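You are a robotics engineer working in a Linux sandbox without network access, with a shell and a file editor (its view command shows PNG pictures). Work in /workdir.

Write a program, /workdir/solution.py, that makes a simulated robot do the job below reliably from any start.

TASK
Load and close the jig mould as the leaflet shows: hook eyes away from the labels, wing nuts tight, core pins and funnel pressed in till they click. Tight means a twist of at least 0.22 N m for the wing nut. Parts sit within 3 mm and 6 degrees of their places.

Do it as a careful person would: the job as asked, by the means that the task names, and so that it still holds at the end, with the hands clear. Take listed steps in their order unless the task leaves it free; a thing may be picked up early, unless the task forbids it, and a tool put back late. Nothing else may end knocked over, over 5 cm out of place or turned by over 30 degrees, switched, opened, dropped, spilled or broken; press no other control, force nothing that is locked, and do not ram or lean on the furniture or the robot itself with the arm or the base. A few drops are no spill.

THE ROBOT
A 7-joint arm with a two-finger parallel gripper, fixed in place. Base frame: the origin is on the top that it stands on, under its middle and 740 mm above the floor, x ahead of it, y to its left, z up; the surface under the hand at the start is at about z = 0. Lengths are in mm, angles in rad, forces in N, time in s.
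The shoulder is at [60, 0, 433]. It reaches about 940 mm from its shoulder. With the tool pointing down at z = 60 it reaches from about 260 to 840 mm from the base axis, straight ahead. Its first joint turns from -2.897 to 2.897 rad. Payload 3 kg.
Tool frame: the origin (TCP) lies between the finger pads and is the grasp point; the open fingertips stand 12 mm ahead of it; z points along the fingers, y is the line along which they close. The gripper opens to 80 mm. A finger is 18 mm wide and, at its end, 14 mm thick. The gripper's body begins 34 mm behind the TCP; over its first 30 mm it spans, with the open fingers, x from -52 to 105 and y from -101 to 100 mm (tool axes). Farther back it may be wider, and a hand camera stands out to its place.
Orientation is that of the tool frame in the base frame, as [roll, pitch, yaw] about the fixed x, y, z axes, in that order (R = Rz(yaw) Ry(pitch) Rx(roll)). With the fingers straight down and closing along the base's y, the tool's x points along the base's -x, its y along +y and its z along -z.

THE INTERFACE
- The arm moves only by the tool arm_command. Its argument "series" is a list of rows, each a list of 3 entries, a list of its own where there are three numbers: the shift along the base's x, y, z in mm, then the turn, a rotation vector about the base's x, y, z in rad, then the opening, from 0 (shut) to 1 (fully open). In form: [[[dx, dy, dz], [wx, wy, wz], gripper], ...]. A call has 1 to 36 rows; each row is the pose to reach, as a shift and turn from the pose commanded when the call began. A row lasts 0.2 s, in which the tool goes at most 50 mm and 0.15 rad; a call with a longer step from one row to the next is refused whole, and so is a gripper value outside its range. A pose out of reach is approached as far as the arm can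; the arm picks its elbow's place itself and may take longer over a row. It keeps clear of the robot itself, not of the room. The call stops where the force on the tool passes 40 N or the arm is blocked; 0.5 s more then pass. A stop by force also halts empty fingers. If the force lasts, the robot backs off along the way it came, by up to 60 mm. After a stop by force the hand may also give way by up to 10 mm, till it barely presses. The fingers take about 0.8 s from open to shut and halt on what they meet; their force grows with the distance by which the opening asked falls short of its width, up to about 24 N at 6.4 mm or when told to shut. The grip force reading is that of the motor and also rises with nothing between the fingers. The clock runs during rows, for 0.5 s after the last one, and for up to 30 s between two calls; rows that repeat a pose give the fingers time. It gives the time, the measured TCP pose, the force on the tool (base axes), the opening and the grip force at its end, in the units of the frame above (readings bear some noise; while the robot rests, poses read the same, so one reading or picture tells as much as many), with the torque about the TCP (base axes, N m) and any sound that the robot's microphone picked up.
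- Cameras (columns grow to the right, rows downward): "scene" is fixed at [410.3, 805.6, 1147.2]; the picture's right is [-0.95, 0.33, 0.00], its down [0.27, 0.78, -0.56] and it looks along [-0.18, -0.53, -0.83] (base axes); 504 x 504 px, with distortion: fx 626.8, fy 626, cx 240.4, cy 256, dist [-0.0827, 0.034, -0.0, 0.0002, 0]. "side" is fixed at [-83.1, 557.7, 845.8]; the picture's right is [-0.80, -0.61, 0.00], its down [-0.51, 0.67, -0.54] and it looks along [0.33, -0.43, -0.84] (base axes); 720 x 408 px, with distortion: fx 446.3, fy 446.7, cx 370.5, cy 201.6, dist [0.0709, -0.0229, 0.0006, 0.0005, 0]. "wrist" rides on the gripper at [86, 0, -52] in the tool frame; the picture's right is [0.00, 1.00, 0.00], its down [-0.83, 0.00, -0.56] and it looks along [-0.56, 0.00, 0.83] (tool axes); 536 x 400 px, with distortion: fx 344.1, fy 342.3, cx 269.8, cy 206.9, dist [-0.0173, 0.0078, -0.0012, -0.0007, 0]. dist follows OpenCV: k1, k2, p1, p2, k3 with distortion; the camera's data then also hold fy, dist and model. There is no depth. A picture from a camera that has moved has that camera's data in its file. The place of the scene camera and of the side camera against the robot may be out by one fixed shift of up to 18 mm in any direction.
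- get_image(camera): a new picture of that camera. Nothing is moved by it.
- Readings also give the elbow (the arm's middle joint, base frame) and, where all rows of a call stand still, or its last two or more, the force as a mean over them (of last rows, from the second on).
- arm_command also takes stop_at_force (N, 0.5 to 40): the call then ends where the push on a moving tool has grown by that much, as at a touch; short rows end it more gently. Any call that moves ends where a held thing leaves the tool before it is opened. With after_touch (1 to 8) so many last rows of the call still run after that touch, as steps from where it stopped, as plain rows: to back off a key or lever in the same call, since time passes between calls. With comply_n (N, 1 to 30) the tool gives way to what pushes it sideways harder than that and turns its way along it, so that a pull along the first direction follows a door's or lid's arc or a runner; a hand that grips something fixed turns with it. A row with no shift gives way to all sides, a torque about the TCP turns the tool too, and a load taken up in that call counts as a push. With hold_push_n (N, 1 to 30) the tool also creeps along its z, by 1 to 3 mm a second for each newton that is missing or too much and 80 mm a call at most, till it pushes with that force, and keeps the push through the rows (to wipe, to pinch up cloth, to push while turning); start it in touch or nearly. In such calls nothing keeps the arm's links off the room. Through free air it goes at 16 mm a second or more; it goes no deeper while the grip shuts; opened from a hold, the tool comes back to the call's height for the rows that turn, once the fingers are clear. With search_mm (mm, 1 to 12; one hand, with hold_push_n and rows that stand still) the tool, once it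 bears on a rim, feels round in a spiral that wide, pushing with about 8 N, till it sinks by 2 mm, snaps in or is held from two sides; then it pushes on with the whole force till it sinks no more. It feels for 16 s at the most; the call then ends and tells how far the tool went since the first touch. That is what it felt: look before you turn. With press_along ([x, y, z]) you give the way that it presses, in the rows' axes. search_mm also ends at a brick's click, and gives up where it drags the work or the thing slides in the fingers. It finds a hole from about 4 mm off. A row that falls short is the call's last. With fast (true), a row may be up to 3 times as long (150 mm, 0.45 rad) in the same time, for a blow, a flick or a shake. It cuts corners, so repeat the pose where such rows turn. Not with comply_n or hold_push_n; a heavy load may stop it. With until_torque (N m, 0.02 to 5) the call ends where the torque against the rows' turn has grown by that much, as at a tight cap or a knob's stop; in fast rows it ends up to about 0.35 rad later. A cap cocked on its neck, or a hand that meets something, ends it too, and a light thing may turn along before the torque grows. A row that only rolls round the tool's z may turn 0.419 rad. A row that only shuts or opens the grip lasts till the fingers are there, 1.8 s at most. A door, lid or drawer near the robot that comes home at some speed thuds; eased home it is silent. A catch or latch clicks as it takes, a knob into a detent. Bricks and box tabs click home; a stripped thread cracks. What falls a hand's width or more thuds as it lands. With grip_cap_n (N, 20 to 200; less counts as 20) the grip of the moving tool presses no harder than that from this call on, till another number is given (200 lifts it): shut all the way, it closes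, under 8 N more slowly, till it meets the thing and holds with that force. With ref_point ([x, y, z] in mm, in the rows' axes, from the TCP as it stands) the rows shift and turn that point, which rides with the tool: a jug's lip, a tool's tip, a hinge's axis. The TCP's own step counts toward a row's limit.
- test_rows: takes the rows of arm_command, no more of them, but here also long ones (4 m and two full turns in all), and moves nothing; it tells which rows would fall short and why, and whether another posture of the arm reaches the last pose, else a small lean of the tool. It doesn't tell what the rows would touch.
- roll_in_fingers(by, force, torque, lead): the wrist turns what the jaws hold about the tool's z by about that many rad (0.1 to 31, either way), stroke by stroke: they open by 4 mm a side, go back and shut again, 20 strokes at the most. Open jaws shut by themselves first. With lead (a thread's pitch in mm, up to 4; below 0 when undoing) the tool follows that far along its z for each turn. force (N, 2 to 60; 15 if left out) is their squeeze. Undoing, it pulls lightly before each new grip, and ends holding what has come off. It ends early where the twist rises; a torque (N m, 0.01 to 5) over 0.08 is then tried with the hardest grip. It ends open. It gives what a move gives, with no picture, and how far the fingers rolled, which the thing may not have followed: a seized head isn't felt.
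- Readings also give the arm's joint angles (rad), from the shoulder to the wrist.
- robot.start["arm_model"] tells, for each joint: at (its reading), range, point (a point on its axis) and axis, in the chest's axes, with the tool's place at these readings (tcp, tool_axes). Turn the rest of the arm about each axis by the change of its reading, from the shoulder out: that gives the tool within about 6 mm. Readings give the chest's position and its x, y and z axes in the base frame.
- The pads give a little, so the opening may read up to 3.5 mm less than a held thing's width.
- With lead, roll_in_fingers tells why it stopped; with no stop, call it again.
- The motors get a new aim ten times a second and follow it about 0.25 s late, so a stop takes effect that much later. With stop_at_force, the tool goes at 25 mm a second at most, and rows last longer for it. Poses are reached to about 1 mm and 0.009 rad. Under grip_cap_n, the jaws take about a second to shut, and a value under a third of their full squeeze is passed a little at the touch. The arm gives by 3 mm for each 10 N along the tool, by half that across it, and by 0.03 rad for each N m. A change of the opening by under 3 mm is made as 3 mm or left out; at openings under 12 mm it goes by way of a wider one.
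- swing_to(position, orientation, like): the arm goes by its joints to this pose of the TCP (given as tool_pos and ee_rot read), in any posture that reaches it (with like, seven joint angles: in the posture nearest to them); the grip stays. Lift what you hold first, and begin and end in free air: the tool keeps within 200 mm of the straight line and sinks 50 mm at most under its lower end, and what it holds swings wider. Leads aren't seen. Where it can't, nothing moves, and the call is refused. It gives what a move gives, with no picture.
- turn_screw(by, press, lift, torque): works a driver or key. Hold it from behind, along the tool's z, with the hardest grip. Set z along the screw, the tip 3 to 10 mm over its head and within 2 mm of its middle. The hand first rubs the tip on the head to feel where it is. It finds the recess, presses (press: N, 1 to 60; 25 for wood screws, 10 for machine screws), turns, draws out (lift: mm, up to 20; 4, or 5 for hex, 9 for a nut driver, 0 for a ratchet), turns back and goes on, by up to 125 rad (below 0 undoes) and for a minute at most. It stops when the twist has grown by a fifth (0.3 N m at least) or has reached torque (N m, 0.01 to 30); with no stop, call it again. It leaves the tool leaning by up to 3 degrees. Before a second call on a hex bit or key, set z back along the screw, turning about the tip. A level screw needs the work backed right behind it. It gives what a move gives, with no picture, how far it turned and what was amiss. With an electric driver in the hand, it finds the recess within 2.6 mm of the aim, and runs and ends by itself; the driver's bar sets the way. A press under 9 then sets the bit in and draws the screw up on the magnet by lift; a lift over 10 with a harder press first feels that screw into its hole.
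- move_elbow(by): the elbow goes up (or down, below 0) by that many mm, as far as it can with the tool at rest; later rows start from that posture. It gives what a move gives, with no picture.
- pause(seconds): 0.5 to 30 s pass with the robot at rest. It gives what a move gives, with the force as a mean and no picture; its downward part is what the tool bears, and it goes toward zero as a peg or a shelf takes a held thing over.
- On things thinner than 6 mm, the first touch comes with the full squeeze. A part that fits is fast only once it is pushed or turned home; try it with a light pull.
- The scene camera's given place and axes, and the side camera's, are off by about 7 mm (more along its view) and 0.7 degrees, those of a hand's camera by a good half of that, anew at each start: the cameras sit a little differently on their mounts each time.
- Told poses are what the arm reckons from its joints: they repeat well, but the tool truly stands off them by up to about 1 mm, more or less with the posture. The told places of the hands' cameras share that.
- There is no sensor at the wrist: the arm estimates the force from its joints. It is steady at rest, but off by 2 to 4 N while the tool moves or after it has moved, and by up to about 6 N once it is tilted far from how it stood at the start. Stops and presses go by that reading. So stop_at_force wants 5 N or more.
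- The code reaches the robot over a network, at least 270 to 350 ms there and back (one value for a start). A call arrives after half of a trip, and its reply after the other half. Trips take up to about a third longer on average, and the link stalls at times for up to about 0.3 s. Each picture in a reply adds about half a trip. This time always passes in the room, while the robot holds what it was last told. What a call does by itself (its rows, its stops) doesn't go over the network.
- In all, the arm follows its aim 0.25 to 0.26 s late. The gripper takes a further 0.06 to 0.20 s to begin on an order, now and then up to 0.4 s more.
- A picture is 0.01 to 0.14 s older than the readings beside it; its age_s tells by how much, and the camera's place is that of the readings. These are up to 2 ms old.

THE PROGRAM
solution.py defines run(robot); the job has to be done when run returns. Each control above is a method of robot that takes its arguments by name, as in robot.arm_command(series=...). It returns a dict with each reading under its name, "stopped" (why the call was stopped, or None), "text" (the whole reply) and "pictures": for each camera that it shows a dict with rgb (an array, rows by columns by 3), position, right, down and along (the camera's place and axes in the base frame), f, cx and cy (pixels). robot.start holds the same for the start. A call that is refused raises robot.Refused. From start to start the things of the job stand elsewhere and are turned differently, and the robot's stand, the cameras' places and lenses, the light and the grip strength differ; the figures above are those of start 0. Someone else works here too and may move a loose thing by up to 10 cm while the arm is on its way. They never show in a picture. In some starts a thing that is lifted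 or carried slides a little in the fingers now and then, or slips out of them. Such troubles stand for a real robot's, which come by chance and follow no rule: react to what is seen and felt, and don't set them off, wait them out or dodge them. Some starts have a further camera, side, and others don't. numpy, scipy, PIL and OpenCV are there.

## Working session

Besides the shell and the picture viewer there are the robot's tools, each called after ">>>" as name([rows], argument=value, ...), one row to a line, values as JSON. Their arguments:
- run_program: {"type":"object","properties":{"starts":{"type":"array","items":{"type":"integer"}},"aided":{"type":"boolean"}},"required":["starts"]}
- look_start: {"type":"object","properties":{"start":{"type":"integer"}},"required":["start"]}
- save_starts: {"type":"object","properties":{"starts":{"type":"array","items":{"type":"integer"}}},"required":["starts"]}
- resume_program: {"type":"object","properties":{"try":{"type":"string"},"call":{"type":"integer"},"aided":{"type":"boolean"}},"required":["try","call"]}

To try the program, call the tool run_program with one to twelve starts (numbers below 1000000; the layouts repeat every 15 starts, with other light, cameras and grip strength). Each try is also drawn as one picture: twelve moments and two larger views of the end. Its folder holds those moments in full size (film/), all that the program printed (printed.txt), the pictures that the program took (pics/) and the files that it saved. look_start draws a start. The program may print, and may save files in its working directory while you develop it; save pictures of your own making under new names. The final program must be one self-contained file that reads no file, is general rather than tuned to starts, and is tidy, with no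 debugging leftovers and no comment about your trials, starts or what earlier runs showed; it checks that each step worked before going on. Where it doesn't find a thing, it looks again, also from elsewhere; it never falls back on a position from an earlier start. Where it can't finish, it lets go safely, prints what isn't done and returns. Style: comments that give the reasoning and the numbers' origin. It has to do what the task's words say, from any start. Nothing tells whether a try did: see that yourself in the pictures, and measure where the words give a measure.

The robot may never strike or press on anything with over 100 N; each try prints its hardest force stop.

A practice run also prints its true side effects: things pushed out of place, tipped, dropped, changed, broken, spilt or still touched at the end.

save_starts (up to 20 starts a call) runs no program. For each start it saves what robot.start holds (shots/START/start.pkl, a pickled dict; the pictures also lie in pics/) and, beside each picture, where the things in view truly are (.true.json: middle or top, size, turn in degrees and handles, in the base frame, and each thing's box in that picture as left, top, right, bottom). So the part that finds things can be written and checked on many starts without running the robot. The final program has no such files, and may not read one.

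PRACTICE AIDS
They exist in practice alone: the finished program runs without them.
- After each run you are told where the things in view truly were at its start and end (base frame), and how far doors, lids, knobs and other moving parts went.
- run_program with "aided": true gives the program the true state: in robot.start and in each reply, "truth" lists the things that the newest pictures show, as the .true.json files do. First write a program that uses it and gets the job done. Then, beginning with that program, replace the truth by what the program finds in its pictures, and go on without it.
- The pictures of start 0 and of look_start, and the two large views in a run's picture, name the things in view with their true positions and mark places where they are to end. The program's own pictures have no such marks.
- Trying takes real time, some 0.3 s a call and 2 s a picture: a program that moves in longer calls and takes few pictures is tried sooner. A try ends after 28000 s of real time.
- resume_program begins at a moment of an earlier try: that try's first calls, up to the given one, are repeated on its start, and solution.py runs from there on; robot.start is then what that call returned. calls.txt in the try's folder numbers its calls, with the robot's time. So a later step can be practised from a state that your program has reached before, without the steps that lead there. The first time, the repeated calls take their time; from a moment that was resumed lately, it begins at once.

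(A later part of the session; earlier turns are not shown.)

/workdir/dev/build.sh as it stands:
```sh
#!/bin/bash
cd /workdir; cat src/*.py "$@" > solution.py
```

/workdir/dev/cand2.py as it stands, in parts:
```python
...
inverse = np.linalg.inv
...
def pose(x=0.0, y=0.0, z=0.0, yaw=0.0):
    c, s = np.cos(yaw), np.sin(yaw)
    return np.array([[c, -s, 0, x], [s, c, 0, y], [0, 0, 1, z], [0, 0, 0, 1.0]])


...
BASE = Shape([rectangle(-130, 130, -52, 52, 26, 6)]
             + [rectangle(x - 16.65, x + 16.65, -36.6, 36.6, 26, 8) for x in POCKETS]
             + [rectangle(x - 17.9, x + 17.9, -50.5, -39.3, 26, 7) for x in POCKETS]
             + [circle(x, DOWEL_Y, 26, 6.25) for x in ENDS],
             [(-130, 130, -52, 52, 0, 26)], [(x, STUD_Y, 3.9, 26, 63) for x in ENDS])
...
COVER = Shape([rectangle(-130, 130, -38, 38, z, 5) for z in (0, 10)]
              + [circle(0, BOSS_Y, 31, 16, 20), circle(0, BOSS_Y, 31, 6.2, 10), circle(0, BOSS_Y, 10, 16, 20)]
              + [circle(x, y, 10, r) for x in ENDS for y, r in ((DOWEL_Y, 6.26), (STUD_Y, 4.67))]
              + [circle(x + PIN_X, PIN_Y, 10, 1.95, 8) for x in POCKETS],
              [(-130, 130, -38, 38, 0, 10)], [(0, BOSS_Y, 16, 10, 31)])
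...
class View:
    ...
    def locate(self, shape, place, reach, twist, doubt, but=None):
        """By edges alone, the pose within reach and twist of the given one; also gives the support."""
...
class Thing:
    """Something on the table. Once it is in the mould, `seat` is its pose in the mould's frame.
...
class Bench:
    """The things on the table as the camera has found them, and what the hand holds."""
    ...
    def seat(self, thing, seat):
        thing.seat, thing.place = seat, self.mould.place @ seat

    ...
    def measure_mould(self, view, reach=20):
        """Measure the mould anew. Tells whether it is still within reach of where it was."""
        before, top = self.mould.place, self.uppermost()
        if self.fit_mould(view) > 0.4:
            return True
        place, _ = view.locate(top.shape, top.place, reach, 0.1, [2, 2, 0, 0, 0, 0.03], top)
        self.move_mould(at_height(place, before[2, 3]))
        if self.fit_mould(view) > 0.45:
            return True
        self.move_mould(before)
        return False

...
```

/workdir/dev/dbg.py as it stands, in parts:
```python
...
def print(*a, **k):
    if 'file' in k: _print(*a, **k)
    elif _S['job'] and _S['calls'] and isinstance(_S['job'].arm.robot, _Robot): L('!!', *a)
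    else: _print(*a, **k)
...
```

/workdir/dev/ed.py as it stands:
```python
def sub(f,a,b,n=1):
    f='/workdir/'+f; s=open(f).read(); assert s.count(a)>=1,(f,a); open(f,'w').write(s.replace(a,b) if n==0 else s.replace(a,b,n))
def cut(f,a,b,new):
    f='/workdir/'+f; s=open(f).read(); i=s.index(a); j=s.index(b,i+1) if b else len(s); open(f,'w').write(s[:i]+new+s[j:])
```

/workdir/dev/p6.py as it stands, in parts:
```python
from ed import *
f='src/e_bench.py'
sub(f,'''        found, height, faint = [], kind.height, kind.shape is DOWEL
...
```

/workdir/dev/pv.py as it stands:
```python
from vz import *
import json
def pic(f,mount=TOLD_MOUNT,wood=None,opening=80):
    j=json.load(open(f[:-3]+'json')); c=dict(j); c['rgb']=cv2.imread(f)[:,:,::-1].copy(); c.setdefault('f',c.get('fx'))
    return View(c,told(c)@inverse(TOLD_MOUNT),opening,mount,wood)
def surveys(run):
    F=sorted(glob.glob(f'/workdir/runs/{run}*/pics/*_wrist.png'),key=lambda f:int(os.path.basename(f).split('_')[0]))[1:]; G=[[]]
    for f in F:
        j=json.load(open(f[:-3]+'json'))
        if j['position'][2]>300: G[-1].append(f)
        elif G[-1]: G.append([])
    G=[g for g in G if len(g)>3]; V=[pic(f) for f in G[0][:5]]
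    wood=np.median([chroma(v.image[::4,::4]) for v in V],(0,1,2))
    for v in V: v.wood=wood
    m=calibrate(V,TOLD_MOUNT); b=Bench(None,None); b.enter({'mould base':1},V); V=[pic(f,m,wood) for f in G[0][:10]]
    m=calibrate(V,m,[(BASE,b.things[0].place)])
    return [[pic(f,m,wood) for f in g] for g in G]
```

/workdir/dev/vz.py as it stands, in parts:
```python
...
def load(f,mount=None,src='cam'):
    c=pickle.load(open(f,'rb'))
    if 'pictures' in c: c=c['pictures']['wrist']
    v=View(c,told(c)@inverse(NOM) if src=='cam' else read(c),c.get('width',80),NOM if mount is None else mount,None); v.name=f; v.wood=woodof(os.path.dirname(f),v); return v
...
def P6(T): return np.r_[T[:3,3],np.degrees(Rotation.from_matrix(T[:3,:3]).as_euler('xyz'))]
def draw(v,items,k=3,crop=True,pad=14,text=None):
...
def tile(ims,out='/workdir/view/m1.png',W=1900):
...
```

>>> run_program(starts=[217,210,211,212,213,214], aided=false)

```text
start 217: the program ran to its end; ended at 1747 s after 1057 calls; force stops 2, the hardest at 40 N; side effects: none; picture: runs/053_start217/film.png
truly, at the start (base frame, mm): mould base middle [245.0, -335.0, 32.0], turned -90.0 degrees; cavity insert middle [182.0, -32.0, 9.0], turned -95.0 degrees; heavy jig hook middle [93.0, -539.0, 19.0], turned -64.0 degrees; cavity insert middle [391.0, -113.0, 9.0], turned -81.0 degrees; heavy jig hook middle [114.0, -582.0, 19.0], turned -64.0 degrees; cavity insert middle [345.0, -49.0, 9.0], turned -84.0 degrees; heavy jig hook middle [135.0, -625.0, 19.0], turned -64.0 degrees; cavity insert middle [92.0, -219.0, 9.0], turned -69.0 degrees; heavy jig hook middle [157.0, -668.0, 19.0], turned -64.0 degrees; dowel pin middle [372.0, -569.0, 27.0], turned -57.0 degrees; dowel pin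 middle [398.0, -610.0, 27.0], turned -57.0 degrees; mould cover middle [415.0, -333.0, 16.0], turned -80.0 degrees; thick washer middle [263.0, -92.0, 4.0], turned -66.0 degrees; thick washer middle [258.0, -6.0, 4.0], turned -88.0 degrees; wing nut middle [233.0, 77.0, 11.0], turned -47.0 degrees; wing nut middle [392.0, 68.0, 11.0], turned -155.0 degrees
truly, at the end (base frame, mm): mould base middle [245.0, -335.0, 32.0], turned -90.0 degrees; cavity insert middle [245.0, -263.0, 27.0], turned -90.0 degrees; cavity insert middle [245.0, -311.0, 27.0], turned -91.0 degrees; heavy jig hook middle [243.0, -359.0, 35.0], turned -91.0 degrees; heavy jig hook middle [243.0, -311.0, 35.0], turned -91.0 degrees; heavy jig hook middle [242.0, -264.0, 35.0], turned -90.0 degrees; dowel pin middle [269.0, -223.0, 34.0], turned 11.0 degrees; dowel pin middle [269.0, -449.0, 34.0], turned 10.0 degrees; mould cover middle [245.0, -335.0, 52.0], turned -90.0 degrees; thick washer middle [224.0, -448.0, 50.0], turned 158.0 degrees; thick washer middle [226.0, -222.0, 50.0], turned -88.0 degrees; wing nut middle [224.0, -448.0, 64.0], turned 74.0 degrees; wing nut middle [225.0, -222.0, 65.0], turned -23.0 degrees; core pin middle [269.0, -258.0, 49.0], turned 10.0 degrees; core pin middle [268.0, -306.0, 49.0], turned 10.0 degrees; core pin middle [268.0, -354.0, 49.0], turned 10.0 degrees
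The mould is loaded and closed.

start 210: the program ran to its end; ended at 1820 s after 1105 calls; force stops 0; side effects: none; picture: runs/053_start210/film.png
truly, at the start (base frame, mm): mould base middle [245.0, 65.0, 32.0], turned -90.0 degrees; cavity insert middle [176.0, 350.0, 9.0], turned -70.0 degrees; heavy jig hook middle [206.0, -156.0, 19.0], turned -107.0 degrees; cavity insert middle [388.0, 281.0, 9.0], turned -69.0 degrees; heavy jig hook middle [192.0, -202.0, 19.0], turned -107.0 degrees; cavity insert middle [433.0, 347.0, 9.0], turned -102.0 degrees; heavy jig hook middle [178.0, -248.0, 19.0], turned -107.0 degrees; cavity insert middle [162.0, 242.0, 9.0], turned -67.0 degrees; heavy jig hook middle [165.0, -294.0, 19.0], turned -107.0 degrees; dowel pin middle [358.0, -174.0, 27.0], turned -85.0 degrees; dowel pin middle [361.0, -222.0, 27.0], turned -85.0 degrees; mould cover middle [421.0, 62.0, 16.0], turned -87.0 degrees; thick washer middle [190.0, 421.0, 4.0], turned -96.0 degrees; thick washer middle [256.0, 437.0, 4.0], turned -118.0 degrees; wing nut middle [314.0, 334.0, 11.0], turned -49.0 degrees; wing nut middle [335.0, 413.0, 11.0], turned -106.0 degrees
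truly, at the end (base frame, mm): mould base middle [289.0, 70.0, 32.0], turned -95.0 degrees; cavity insert middle [295.0, 142.0, 27.0], turned -96.0 degrees; heavy jig hook middle [278.0, 0.0, 35.0], turned -95.0 degrees; cavity insert middle [291.0, 94.0, 27.0], turned -96.0 degrees; heavy jig hook middle [292.0, 141.0, 35.0], turned -94.0 degrees; cavity insert middle [286.0, 46.0, 27.0], turned -95.0 degrees; heavy jig hook middle [287.0, 94.0, 35.0], turned -95.0 degrees; cavity insert middle [282.0, -2.0, 27.0], turned -95.0 degrees; heavy jig hook middle [282.0, 48.0, 35.0], turned -95.0 degrees; dowel pin middle [302.0, -45.0, 34.0], turned 118.0 degrees; dowel pin middle [324.0, 180.0, 34.0], turned 141.0 degrees; mould cover middle [290.0, 70.0, 52.0], turned -95.0 degrees; thick washer middle [259.0, -41.0, 50.0], turned 19.0 degrees; thick washer middle [280.0, 184.0, 50.0], turned -27.0 degrees; wing nut middle [258.0, -41.0, 64.0], turned -142.0 degrees; wing nut middle [279.0, 184.0, 65.0], turned 25.0 degrees
Trying again: the mould has not followed the hand.
The mould is loaded and closed.

start 211: the program ran to its end; ended at 2110 s after 1273 calls; force stops 5, the hardest at 40 N; side effects: none; picture: runs/053_start211/film.png
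truly, at the start (base frame, mm): mould base middle [245.0, 65.0, 32.0], turned -90.0 degrees; cavity insert middle [105.0, 227.0, 9.0], turned -86.0 degrees; heavy jig hook middle [102.0, -178.0, 19.0], turned -60.0 degrees; cavity insert middle [376.0, 261.0, 9.0], turned -106.0 degrees; heavy jig hook middle [126.0, -220.0, 19.0], turned -60.0 degrees; cavity insert middle [328.0, 361.0, 9.0], turned -87.0 degrees; heavy jig hook middle [150.0, -262.0, 19.0], turned -60.0 degrees; cavity insert middle [234.0, 242.0, 9.0], turned -93.0 degrees; heavy jig hook middle [174.0, -303.0, 19.0], turned -60.0 degrees; dowel pin middle [361.0, -151.0, 27.0], turned -90.0 degrees; dowel pin middle [361.0, -199.0, 27.0], turned -90.0 degrees; mould cover middle [388.0, 69.0, 16.0], turned -86.0 degrees; thick washer middle [217.0, 313.0, 4.0], turned -116.0 degrees; thick washer middle [136.0, 312.0, 4.0], turned -93.0 degrees; wing nut middle [345.0, 434.0, 11.0], turned -39.0 degrees; wing nut middle [431.0, 371.0, 11.0], turned -137.0 degrees
truly, at the end (base frame, mm): mould base middle [264.0, 72.0, 32.0], turned -94.0 degrees; cavity insert middle [269.0, 144.0, 27.0], turned -94.0 degrees; heavy jig hook middle [255.0, 1.0, 35.0], turned -94.0 degrees; cavity insert middle [266.0, 96.0, 27.0], turned -95.0 degrees; heavy jig hook middle [259.0, 50.0, 35.0], turned -94.0 degrees; cavity insert middle [263.0, 49.0, 27.0], turned -94.0 degrees; heavy jig hook middle [262.0, 96.0, 35.0], turned -93.0 degrees; cavity insert middle [258.0, 0.0, 27.0], turned -95.0 degrees; heavy jig hook middle [267.0, 144.0, 35.0], turned -94.0 degrees; dowel pin middle [280.0, -42.0, 34.0], turned 118.0 degrees; dowel pin middle [297.0, 183.0, 34.0], turned 126.0 degrees; mould cover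 middle [265.0, 73.0, 52.0], turned -94.0 degrees; thick washer middle [253.0, 186.0, 50.0], turned -9.0 degrees; thick washer middle [235.0, -39.0, 50.0], turned 37.0 degrees; wing nut middle [236.0, -39.0, 64.0], turned -110.0 degrees; wing nut middle [253.0, 186.0, 65.0], turned 20.0 degrees
Trying again: the red insert is not where it was.
Trying again: the hook is not where it was.
The mould is loaded and closed.

start 212: the program ran to its end; ended at 1804 s after 1098 calls; force stops 0; side effects: none; picture: runs/053_start212/film.png
truly, at the start (base frame, mm): mould base middle [290.0, -56.0, 32.0], turned -135.0 degrees; cavity insert middle [312.0, 174.0, 9.0], turned -152.0 degrees; heavy jig hook middle [205.0, -223.0, 19.0], turned -135.0 degrees; cavity insert middle [516.0, 19.0, 9.0], turned -152.0 degrees; heavy jig hook middle [171.0, -257.0, 19.0], turned -135.0 degrees; cavity insert middle [503.0, 131.0, 9.0], turned -144.0 degrees; heavy jig hook middle [137.0, -291.0, 19.0], turned -135.0 degrees; cavity insert middle [281.0, 100.0, 9.0], turned -157.0 degrees; heavy jig hook middle [103.0, -325.0, 19.0], turned -135.0 degrees; dowel pin middle [285.0, -345.0, 27.0], turned -122.0 degrees; dowel pin middle [259.0, -386.0, 27.0], turned -122.0 degrees; mould cover middle [399.0, -150.0, 16.0], turned -127.0 degrees; thick washer middle [391.0, 232.0, 4.0], turned -106.0 degrees; thick washer middle [550.0, 234.0, 4.0], turned -167.0 degrees; wing nut middle [593.0, 106.0, 11.0], turned -77.0 degrees; wing nut middle [609.0, 221.0, 11.0], turned -131.0 degrees
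truly, at the end (base frame, mm): mould base middle [288.0, -56.0, 32.0], turned -138.0 degrees; cavity insert middle [341.0, -7.0, 27.0], turned -138.0 degrees; heavy jig hook middle [340.0, -6.0, 35.0], turned -138.0 degrees; cavity insert middle [306.0, -39.0, 27.0], turned -138.0 degrees; heavy jig hook middle [305.0, -37.0, 35.0], turned -137.0 degrees; cavity insert middle [270.0, -72.0, 27.0], turned -137.0 degrees; heavy jig hook middle [234.0, -102.0, 35.0], turned -137.0 degrees; cavity insert middle [235.0, -104.0, 27.0], turned -138.0 degrees; heavy jig hook middle [268.0, -70.0, 35.0], turned -138.0 degrees; dowel pin middle [221.0, -150.0, 34.0], turned 76.0 degrees; dowel pin middle [388.0, 2.0, 34.0], turned -104.0 degrees; mould cover middle [288.0, -57.0, 52.0], turned -138.0 degrees; thick washer middle [191.0, -117.0, 50.0], turned -26.0 degrees; thick washer middle [357.0, 35.0, 50.0], turned 122.0 degrees; wing nut middle [191.0, -117.0, 64.0], turned 18.0 degrees; wing nut middle [358.0, 35.0, 65.0], turned 132.0 degrees
The mould is loaded and closed.

start 213: the program ran to its end; ended at 1790 s after 1108 calls; force stops 3, the hardest at 40 N; side effects: none; picture: runs/053_start213/film.png
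truly, at the start (base frame, mm): mould base middle [290.0, -56.0, 32.0], turned -135.0 degrees; cavity insert middle [310.0, 167.0, 9.0], turned -152.0 degrees; heavy jig hook middle [76.0, -175.0, 19.0], turned -117.0 degrees; cavity insert middle [493.0, 44.0, 9.0], turned -124.0 degrees; heavy jig hook middle [54.0, -218.0, 19.0], turned -117.0 degrees; cavity insert middle [511.0, 135.0, 9.0], turned -124.0 degrees; heavy jig hook middle [32.0, -261.0, 19.0], turned -117.0 degrees; cavity insert middle [398.0, 111.0, 9.0], turned -158.0 degrees; heavy jig hook middle [10.0, -303.0, 19.0], turned -117.0 degrees; dowel pin middle [277.0, -299.0, 27.0], turned -111.0 degrees; dowel pin middle [259.0, -344.0, 27.0], turned -111.0 degrees; mould cover middle [454.0, -157.0, 16.0], turned -134.0 degrees; thick washer middle [413.0, 287.0, 4.0], turned -149.0 degrees; thick washer middle [480.0, 225.0, 4.0], turned -124.0 degrees; wing nut middle [611.0, 18.0, 11.0], turned -127.0 degrees; wing nut middle [656.0, 62.0, 11.0], turned -135.0 degrees
truly, at the end (base frame, mm): mould base middle [288.0, -54.0, 32.0], turned -133.0 degrees; cavity insert middle [337.0, 0.0, 27.0], turned -132.0 degrees; heavy jig hook middle [269.0, -69.0, 35.0], turned -133.0 degrees; cavity insert middle [304.0, -36.0, 27.0], turned -133.0 degrees; heavy jig hook middle [238.0, -104.0, 35.0], turned -132.0 degrees; cavity insert middle [272.0, -71.0, 27.0], turned -133.0 degrees; heavy jig hook middle [334.0, 2.0, 35.0], turned -132.0 degrees; cavity insert middle [239.0, -106.0, 27.0], turned -133.0 degrees; heavy jig hook middle [301.0, -33.0, 35.0], turned -133.0 degrees; dowel pin middle [229.0, -153.0, 34.0], turned 71.0 degrees; dowel pin middle [383.0, 13.0, 34.0], turned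 -77.0 degrees; mould cover middle [289.0, -54.0, 52.0], turned -133.0 degrees; thick washer middle [197.0, -123.0, 50.0], turned -66.0 degrees; thick washer middle [350.0, 43.0, 50.0], turned 169.0 degrees; wing nut middle [197.0, -123.0, 64.0], turned -102.0 degrees; wing nut middle [350.0, 43.0, 64.0], turned 106.0 degrees
The mould is loaded and closed.

start 214: the program ran to its end; ended at 1899 s after 1127 calls; force stops 1, the hardest at 40 N; side effects: none; picture: runs/053_start214/film.png
truly, at the start (base frame, mm): mould base middle [245.0, 65.0, 32.0], turned -90.0 degrees; cavity insert middle [100.0, 276.0, 9.0], turned -113.0 degrees; heavy jig hook middle [224.0, -165.0, 19.0], turned -104.0 degrees; cavity insert middle [315.0, 228.0, 9.0], turned -92.0 degrees; heavy jig hook middle [212.0, -212.0, 19.0], turned -104.0 degrees; cavity insert middle [259.0, 352.0, 9.0], turned -104.0 degrees; heavy jig hook middle [201.0, -258.0, 19.0], turned -104.0 degrees; cavity insert middle [204.0, 260.0, 9.0], turned -90.0 degrees; heavy jig hook middle [190.0, -305.0, 19.0], turned -104.0 degrees; dowel pin middle [422.0, -194.0, 27.0], turned -118.0 degrees; dowel pin middle [399.0, -236.0, 27.0], turned -118.0 degrees; mould cover middle [358.0, 60.0, 16.0], turned -88.0 degrees; thick washer middle [104.0, 431.0, 4.0], turned -87.0 degrees; thick washer middle [381.0, 349.0, 4.0], turned -110.0 degrees; wing nut middle [290.0, 476.0, 11.0], turned -38.0 degrees; wing nut middle [470.0, 388.0, 11.0], turned -144.0 degrees
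truly, at the end (base frame, mm): mould base middle [259.0, 72.0, 32.0], turned -93.0 degrees; cavity insert middle [263.0, 144.0, 27.0], turned -93.0 degrees; heavy jig hook middle [260.0, 144.0, 35.0], turned -92.0 degrees; heavy jig hook middle [257.0, 96.0, 35.0], turned -91.0 degrees; cavity insert middle [257.0, 48.0, 27.0], turned -93.0 degrees; heavy jig hook middle [253.0, 49.0, 35.0], turned -92.0 degrees; cavity insert middle [255.0, 0.0, 27.0], turned -93.0 degrees; heavy jig hook middle [251.0, 2.0, 35.0], turned -93.0 degrees; dowel pin middle [277.0, -42.0, 34.0], turned 53.0 degrees; dowel pin middle [290.0, 183.0, 34.0], turned 120.0 degrees; mould cover middle [260.0, 72.0, 52.0], turned -93.0 degrees; thick washer middle [245.0, 185.0, 50.0], turned 0.0 degrees; thick washer middle [233.0, -40.0, 50.0], turned 46.0 degrees; wing nut middle [246.0, 186.0, 65.0], turned 18.0 degrees; wing nut middle [233.0, -40.0, 64.0], turned -150.0 degrees; core pin middle [282.0, 52.0, 49.0], turned 80.0 degrees
The mould is loaded and closed.
```

```bash
cd /workdir; cmp solution.py dev/cand2.py && echo same; ls runs/053_start210 runs/053_start210/film; grep -n "not followed" -B3 -A3 runs/053_start210/printed.txt
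```

```text
same
runs/053_start210:
calls.txt
film
film.png
pics
printed.txt
solution.py

runs/053_start210/film:
00_0s.png
01_75s.png
02_126s.png
03_178s.png
04_276s.png
05_425s.png
06_649s.png
07_846s.png
08_1045s.png
09_1225s.png
10_1508s.png
11_1820s.png
1:Trying again: the mould has not followed the hand.
2-The mould is loaded and closed.
```

View /workdir/runs/053_start210/film.png

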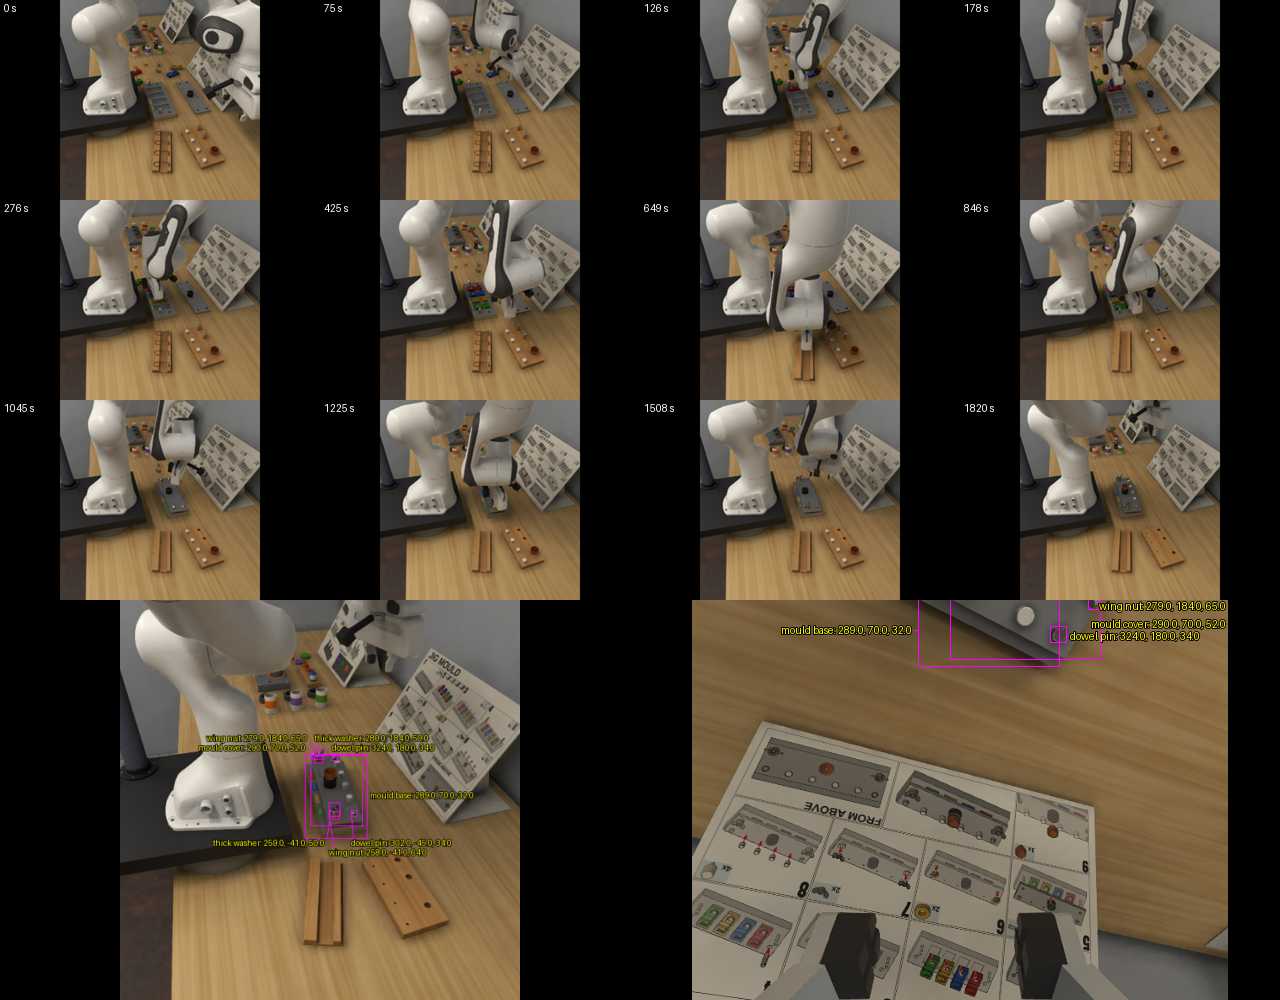

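```bash
cd /workdir; head -5 runs/053_start210/calls.txt | cut -c1-300; python3 - <<'E'
import glob,json,os,numpy as np
F=sorted(glob.glob('/workdir/runs/053_start210/pics/*_wrist.png'),key=lambda f:int(os.path.basename(f).split('_')[0]))
P=[(os.path.basename(f),json.load(open(f[:-3]+'json'))['position']) for f in F]
hi=[k for k,(n,p) in enumerate(P) if p[2]>300]
print(len(P),hi)
k=[k for k in hi if k>30][0]
for n,p in P[k-8:k+3]: print(n,np.round(p))
E
grep -n "home" solution.py
```

```text
1 0.9 s arm_command
2 2.2 s arm_command
3 2.5 s test_rows
4 6.1 s arm_command
5 6.5 s get_image
143 [0, 1, 2, 3, 4, 5, 6, 7, 8, 9, 10, 117, 118, 119, 120, 121, 122]
934_wrist.png [209. 145. 124.]
940_wrist.png [375. 169. 123.]
946_wrist.png [364.  -3. 168.]
951_wrist.png [364.  -4. 123.]
957_wrist.png [373. -20. 122.]
965_wrist.png [378. -36. 123.]
971_wrist.png [376. 110. 167.]
979_wrist.png [327. 110. 166.]
989_wrist.png [357. 105. 420.]
993_wrist.png [257. 365. 422.]
996_wrist.png [436. 348. 421.]
1153:        self.name, self.shape, self.place, self.home = name, shape, place, place
1221:        homes = np.array([thing.home[:2, 3] for thing in self.things if thing.shape is not LEAFLET])
1227:                 for x, y in spots if np.linalg.norm(homes - (x, y), axis=1).min() < 120]
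1359:                    self.mould.home = self.mould.place
1470:                thing.place, thing.fallen, thing.astray = thing.home, False, False
1485:            score > 0.45 and distance(place, thing.home) < 4 for view in views
1486:            for score, place in view.search(KINDS[thing.name], thing.home[2, 3], thing.home[:2, 3], 5, most=1)) > 1
1499:        holes = [thing.home, *(self.mould.place @ pose(x + PIN_X, PIN_Y) for x in POCKETS)]
2261:    def push_home(self, thing, spot, opening, force):
2306:            if max(self.push_home(thing, (0, y, 18), 12, 28) for y in (24, -24)) < allowed:
2350:        if abs(self.push_home(thing, (0, 0, 40), 0, 30)) > 1.5:
2362:        if self.push_home(thing, (0, BOSS_Y, 31), 8, 20) > 1.8:
2402:                proud = self.push_home(thing, (0, 0, thing.shape.top), 12 if thing.shape is FUNNEL else 0, force)
2406:            raise Trouble(f"the {thing.name} did not click home")
2582:                if distance(rack.place, rack.home) > 20:
2583:                    self.hands.slide(rack, (rack.home - rack.place)[:2, 3])
2584:            if distance(rack.place, rack.home) > 40:
2599:        self.hands.draw_mould(self.bench.mould.home[:2, 3], 30)
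```

```bash
cd /workdir/dev; cat > t60.py <<'E'
from pv import *
V=surveys('053_start210')[0]; m=inverse(V[0].tool)@V[0].camera; ims=[]
for n in (971,979):
    v=pic(f'/workdir/runs/053_start210/pics/{n}_wrist.png',m,V[0].wood,70); print(n,P6(v.tool))
    for x in (339,289,270):
        p,s=v.locate(COVER,pose(x,70,36.2,np.radians(-94)),30,0.1,[2,2,0,0,0,0.03]); print('  ',x,P6(p),round(s,2))
    ims.append(draw(v,[(COVER,pose(289.5,70,36.2,np.radians(-95)))],k=1.5,crop=False,text=str(n)))
tile(ims)
E
python3 t60.py; sed -n 966,982p ../runs/053_start210/calls.txt
```

```text
971 [301.76  66.3  114.92 179.97  -0.06  30.46]
   339 [310.98  66.98  36.2   -0.     0.   -89.17] 0.85
   289 [310.98  66.98  36.2   -0.     0.   -89.17] 0.85
   270 [277.66  76.51  36.2    0.     0.   -89.92] 0.22
979 [252.51  65.65 114.51 179.88  -0.06  30.6 ]
   339 [364.86  65.14  36.2    0.    -0.   -95.42] 0.79
   289 [289.02  71.01  36.2    0.    -0.   -95.39] 0.76
   270 [289.05  71.01  36.2    0.    -0.   -95.41] 0.75
966 1573.8 s arm_command
967 1574.1 s test_rows
968 1574.5 s get_image
969 1576.8 s arm_command
970 1577.8 s arm_command
971 1578.2 s get_image
972 1580.2 s arm_command
973 1582.5 s arm_command
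974 1586.2 s arm_command
975 1587.8 s arm_command
976 1589.2 s arm_command
977 1590.4 s arm_command
978 1591.9 s arm_command
979 1593.1 s arm_command
980 1594.7 s test_rows
981 1600.0 s arm_command
982 1602.8 s arm_command
```

View /workdir/view/m1.png

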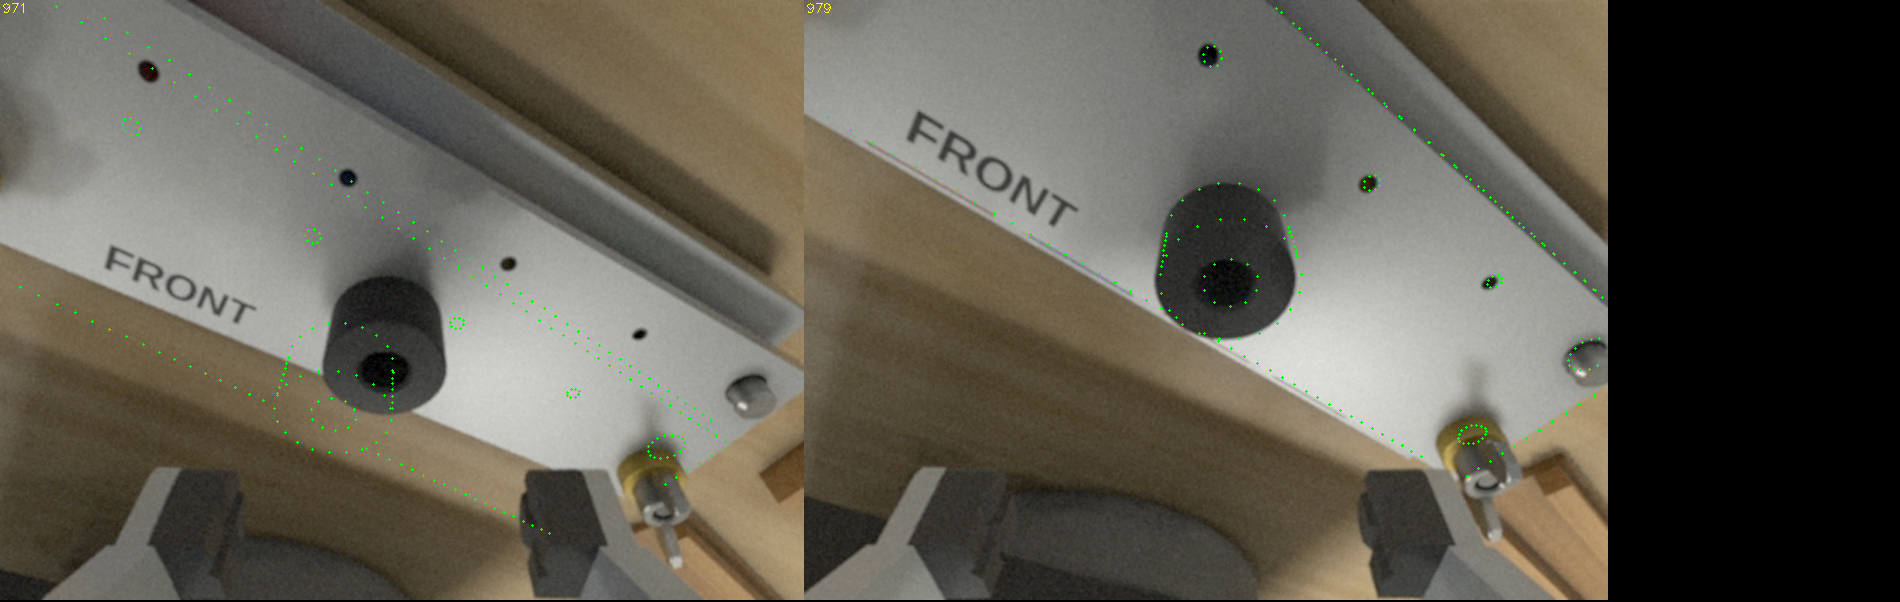

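```bash
cd /workdir/dev; cat > p7.py <<'E'
from ed import *
f='src/e_bench.py'
sub(f,'''                    self.mould.home = self.mould.place
''','''                    if top is self.mould:  # the hand slides it by its cover, so this was someone else's wish
                        self.mould.home = self.mould.place
''')
sub(f,'''view.locate(top.shape, top.place, reach, 0.1, [2, 2, 0, 0, 0, 0.03], top)''','''view.locate(top.shape, top.place, reach, reach / 200, [2, 2, 0, 0, 0, 0.03], top)''')
E
python3 p7.py; cd ..; dev/build.sh; awk 'length>120' solution.py; diff solution.py dev/cand2.py; cp solution.py dev/cand3.py
cd dev; cat > t61.py <<'E'
from pv import *
V=surveys('053_start210')[0]; m=inverse(V[0].tool)@V[0].camera
v=pic('/workdir/runs/053_start210/pics/979_wrist.png',m,V[0].wood,70)
b=Bench(None,None); b.mould=Thing('mould base',BASE,pose(268,66.4,0,np.radians(-89.2))); c=Thing('cover',COVER,np.eye(4)); b.things=[b.mould,c]; b.seat(c,pose(z=36.2)); v.things=b.things
t=time.time(); print(b.measure_mould(v,40),P6(b.mould.place),time.time()-t)
E
python3 t61.py; ls -ld --time-style=full-iso ../runs/053*/film.png
```

```text
1359,1360c1359
<                     if top is self.mould:  # the hand slides it by its cover, so this was someone else's wish
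<                         self.mould.home = self.mould.place
---
>                     self.mould.home = self.mould.place
1539c1538
<         place, _ = view.locate(top.shape, top.place, reach, reach / 200, [2, 2, 0, 0, 0, 0.03], top)
---
>         place, _ = view.locate(top.shape, top.place, reach, 0.1, [2, 2, 0, 0, 0, 0.03], top)
True [288.82  71.49   0.87   0.     0.   -95.33] 0.8437643051147461
-rw-r--r-- 1 agent agent 1171657 1970-01-01 00:00:00.000000000 +0000 ../runs/053_start210/film.png
-rw-r--r-- 1 agent agent 1213524 1970-01-01 00:00:00.000000000 +0000 ../runs/053_start211/film.png
-rw-r--r-- 1 agent agent 1202802 1970-01-01 00:00:00.000000000 +0000 ../runs/053_start212/film.png
-rw-r--r-- 1 agent agent 1152731 1970-01-01 00:00:00.000000000 +0000 ../runs/053_start213/film.png
-rw-r--r-- 1 agent agent 1169327 1970-01-01 00:00:00.000000000 +0000 ../runs/053_start214/film.png
-rw-r--r-- 1 agent agent 1197363 1970-01-01 00:00:00.000000000 +0000 ../runs/053_start217/film.png
```

```bash
cd /workdir; sed -i "s/# the hand slides it by its cover, so this was someone else's wish/# before the cover is on, only someone else can have moved it/" src/e_bench.py; dev/build.sh; awk 'length>120' solution.py; cp solution.py dev/cand3.py; grep -n "someone else" solution.py; grep -nE "open\(|pickle|truth|debug|start [0-9]" solution.py; python3 -c "import solution"
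```

```text
1359:                    if top is self.mould:  # before the cover is on, only someone else can have moved it
```

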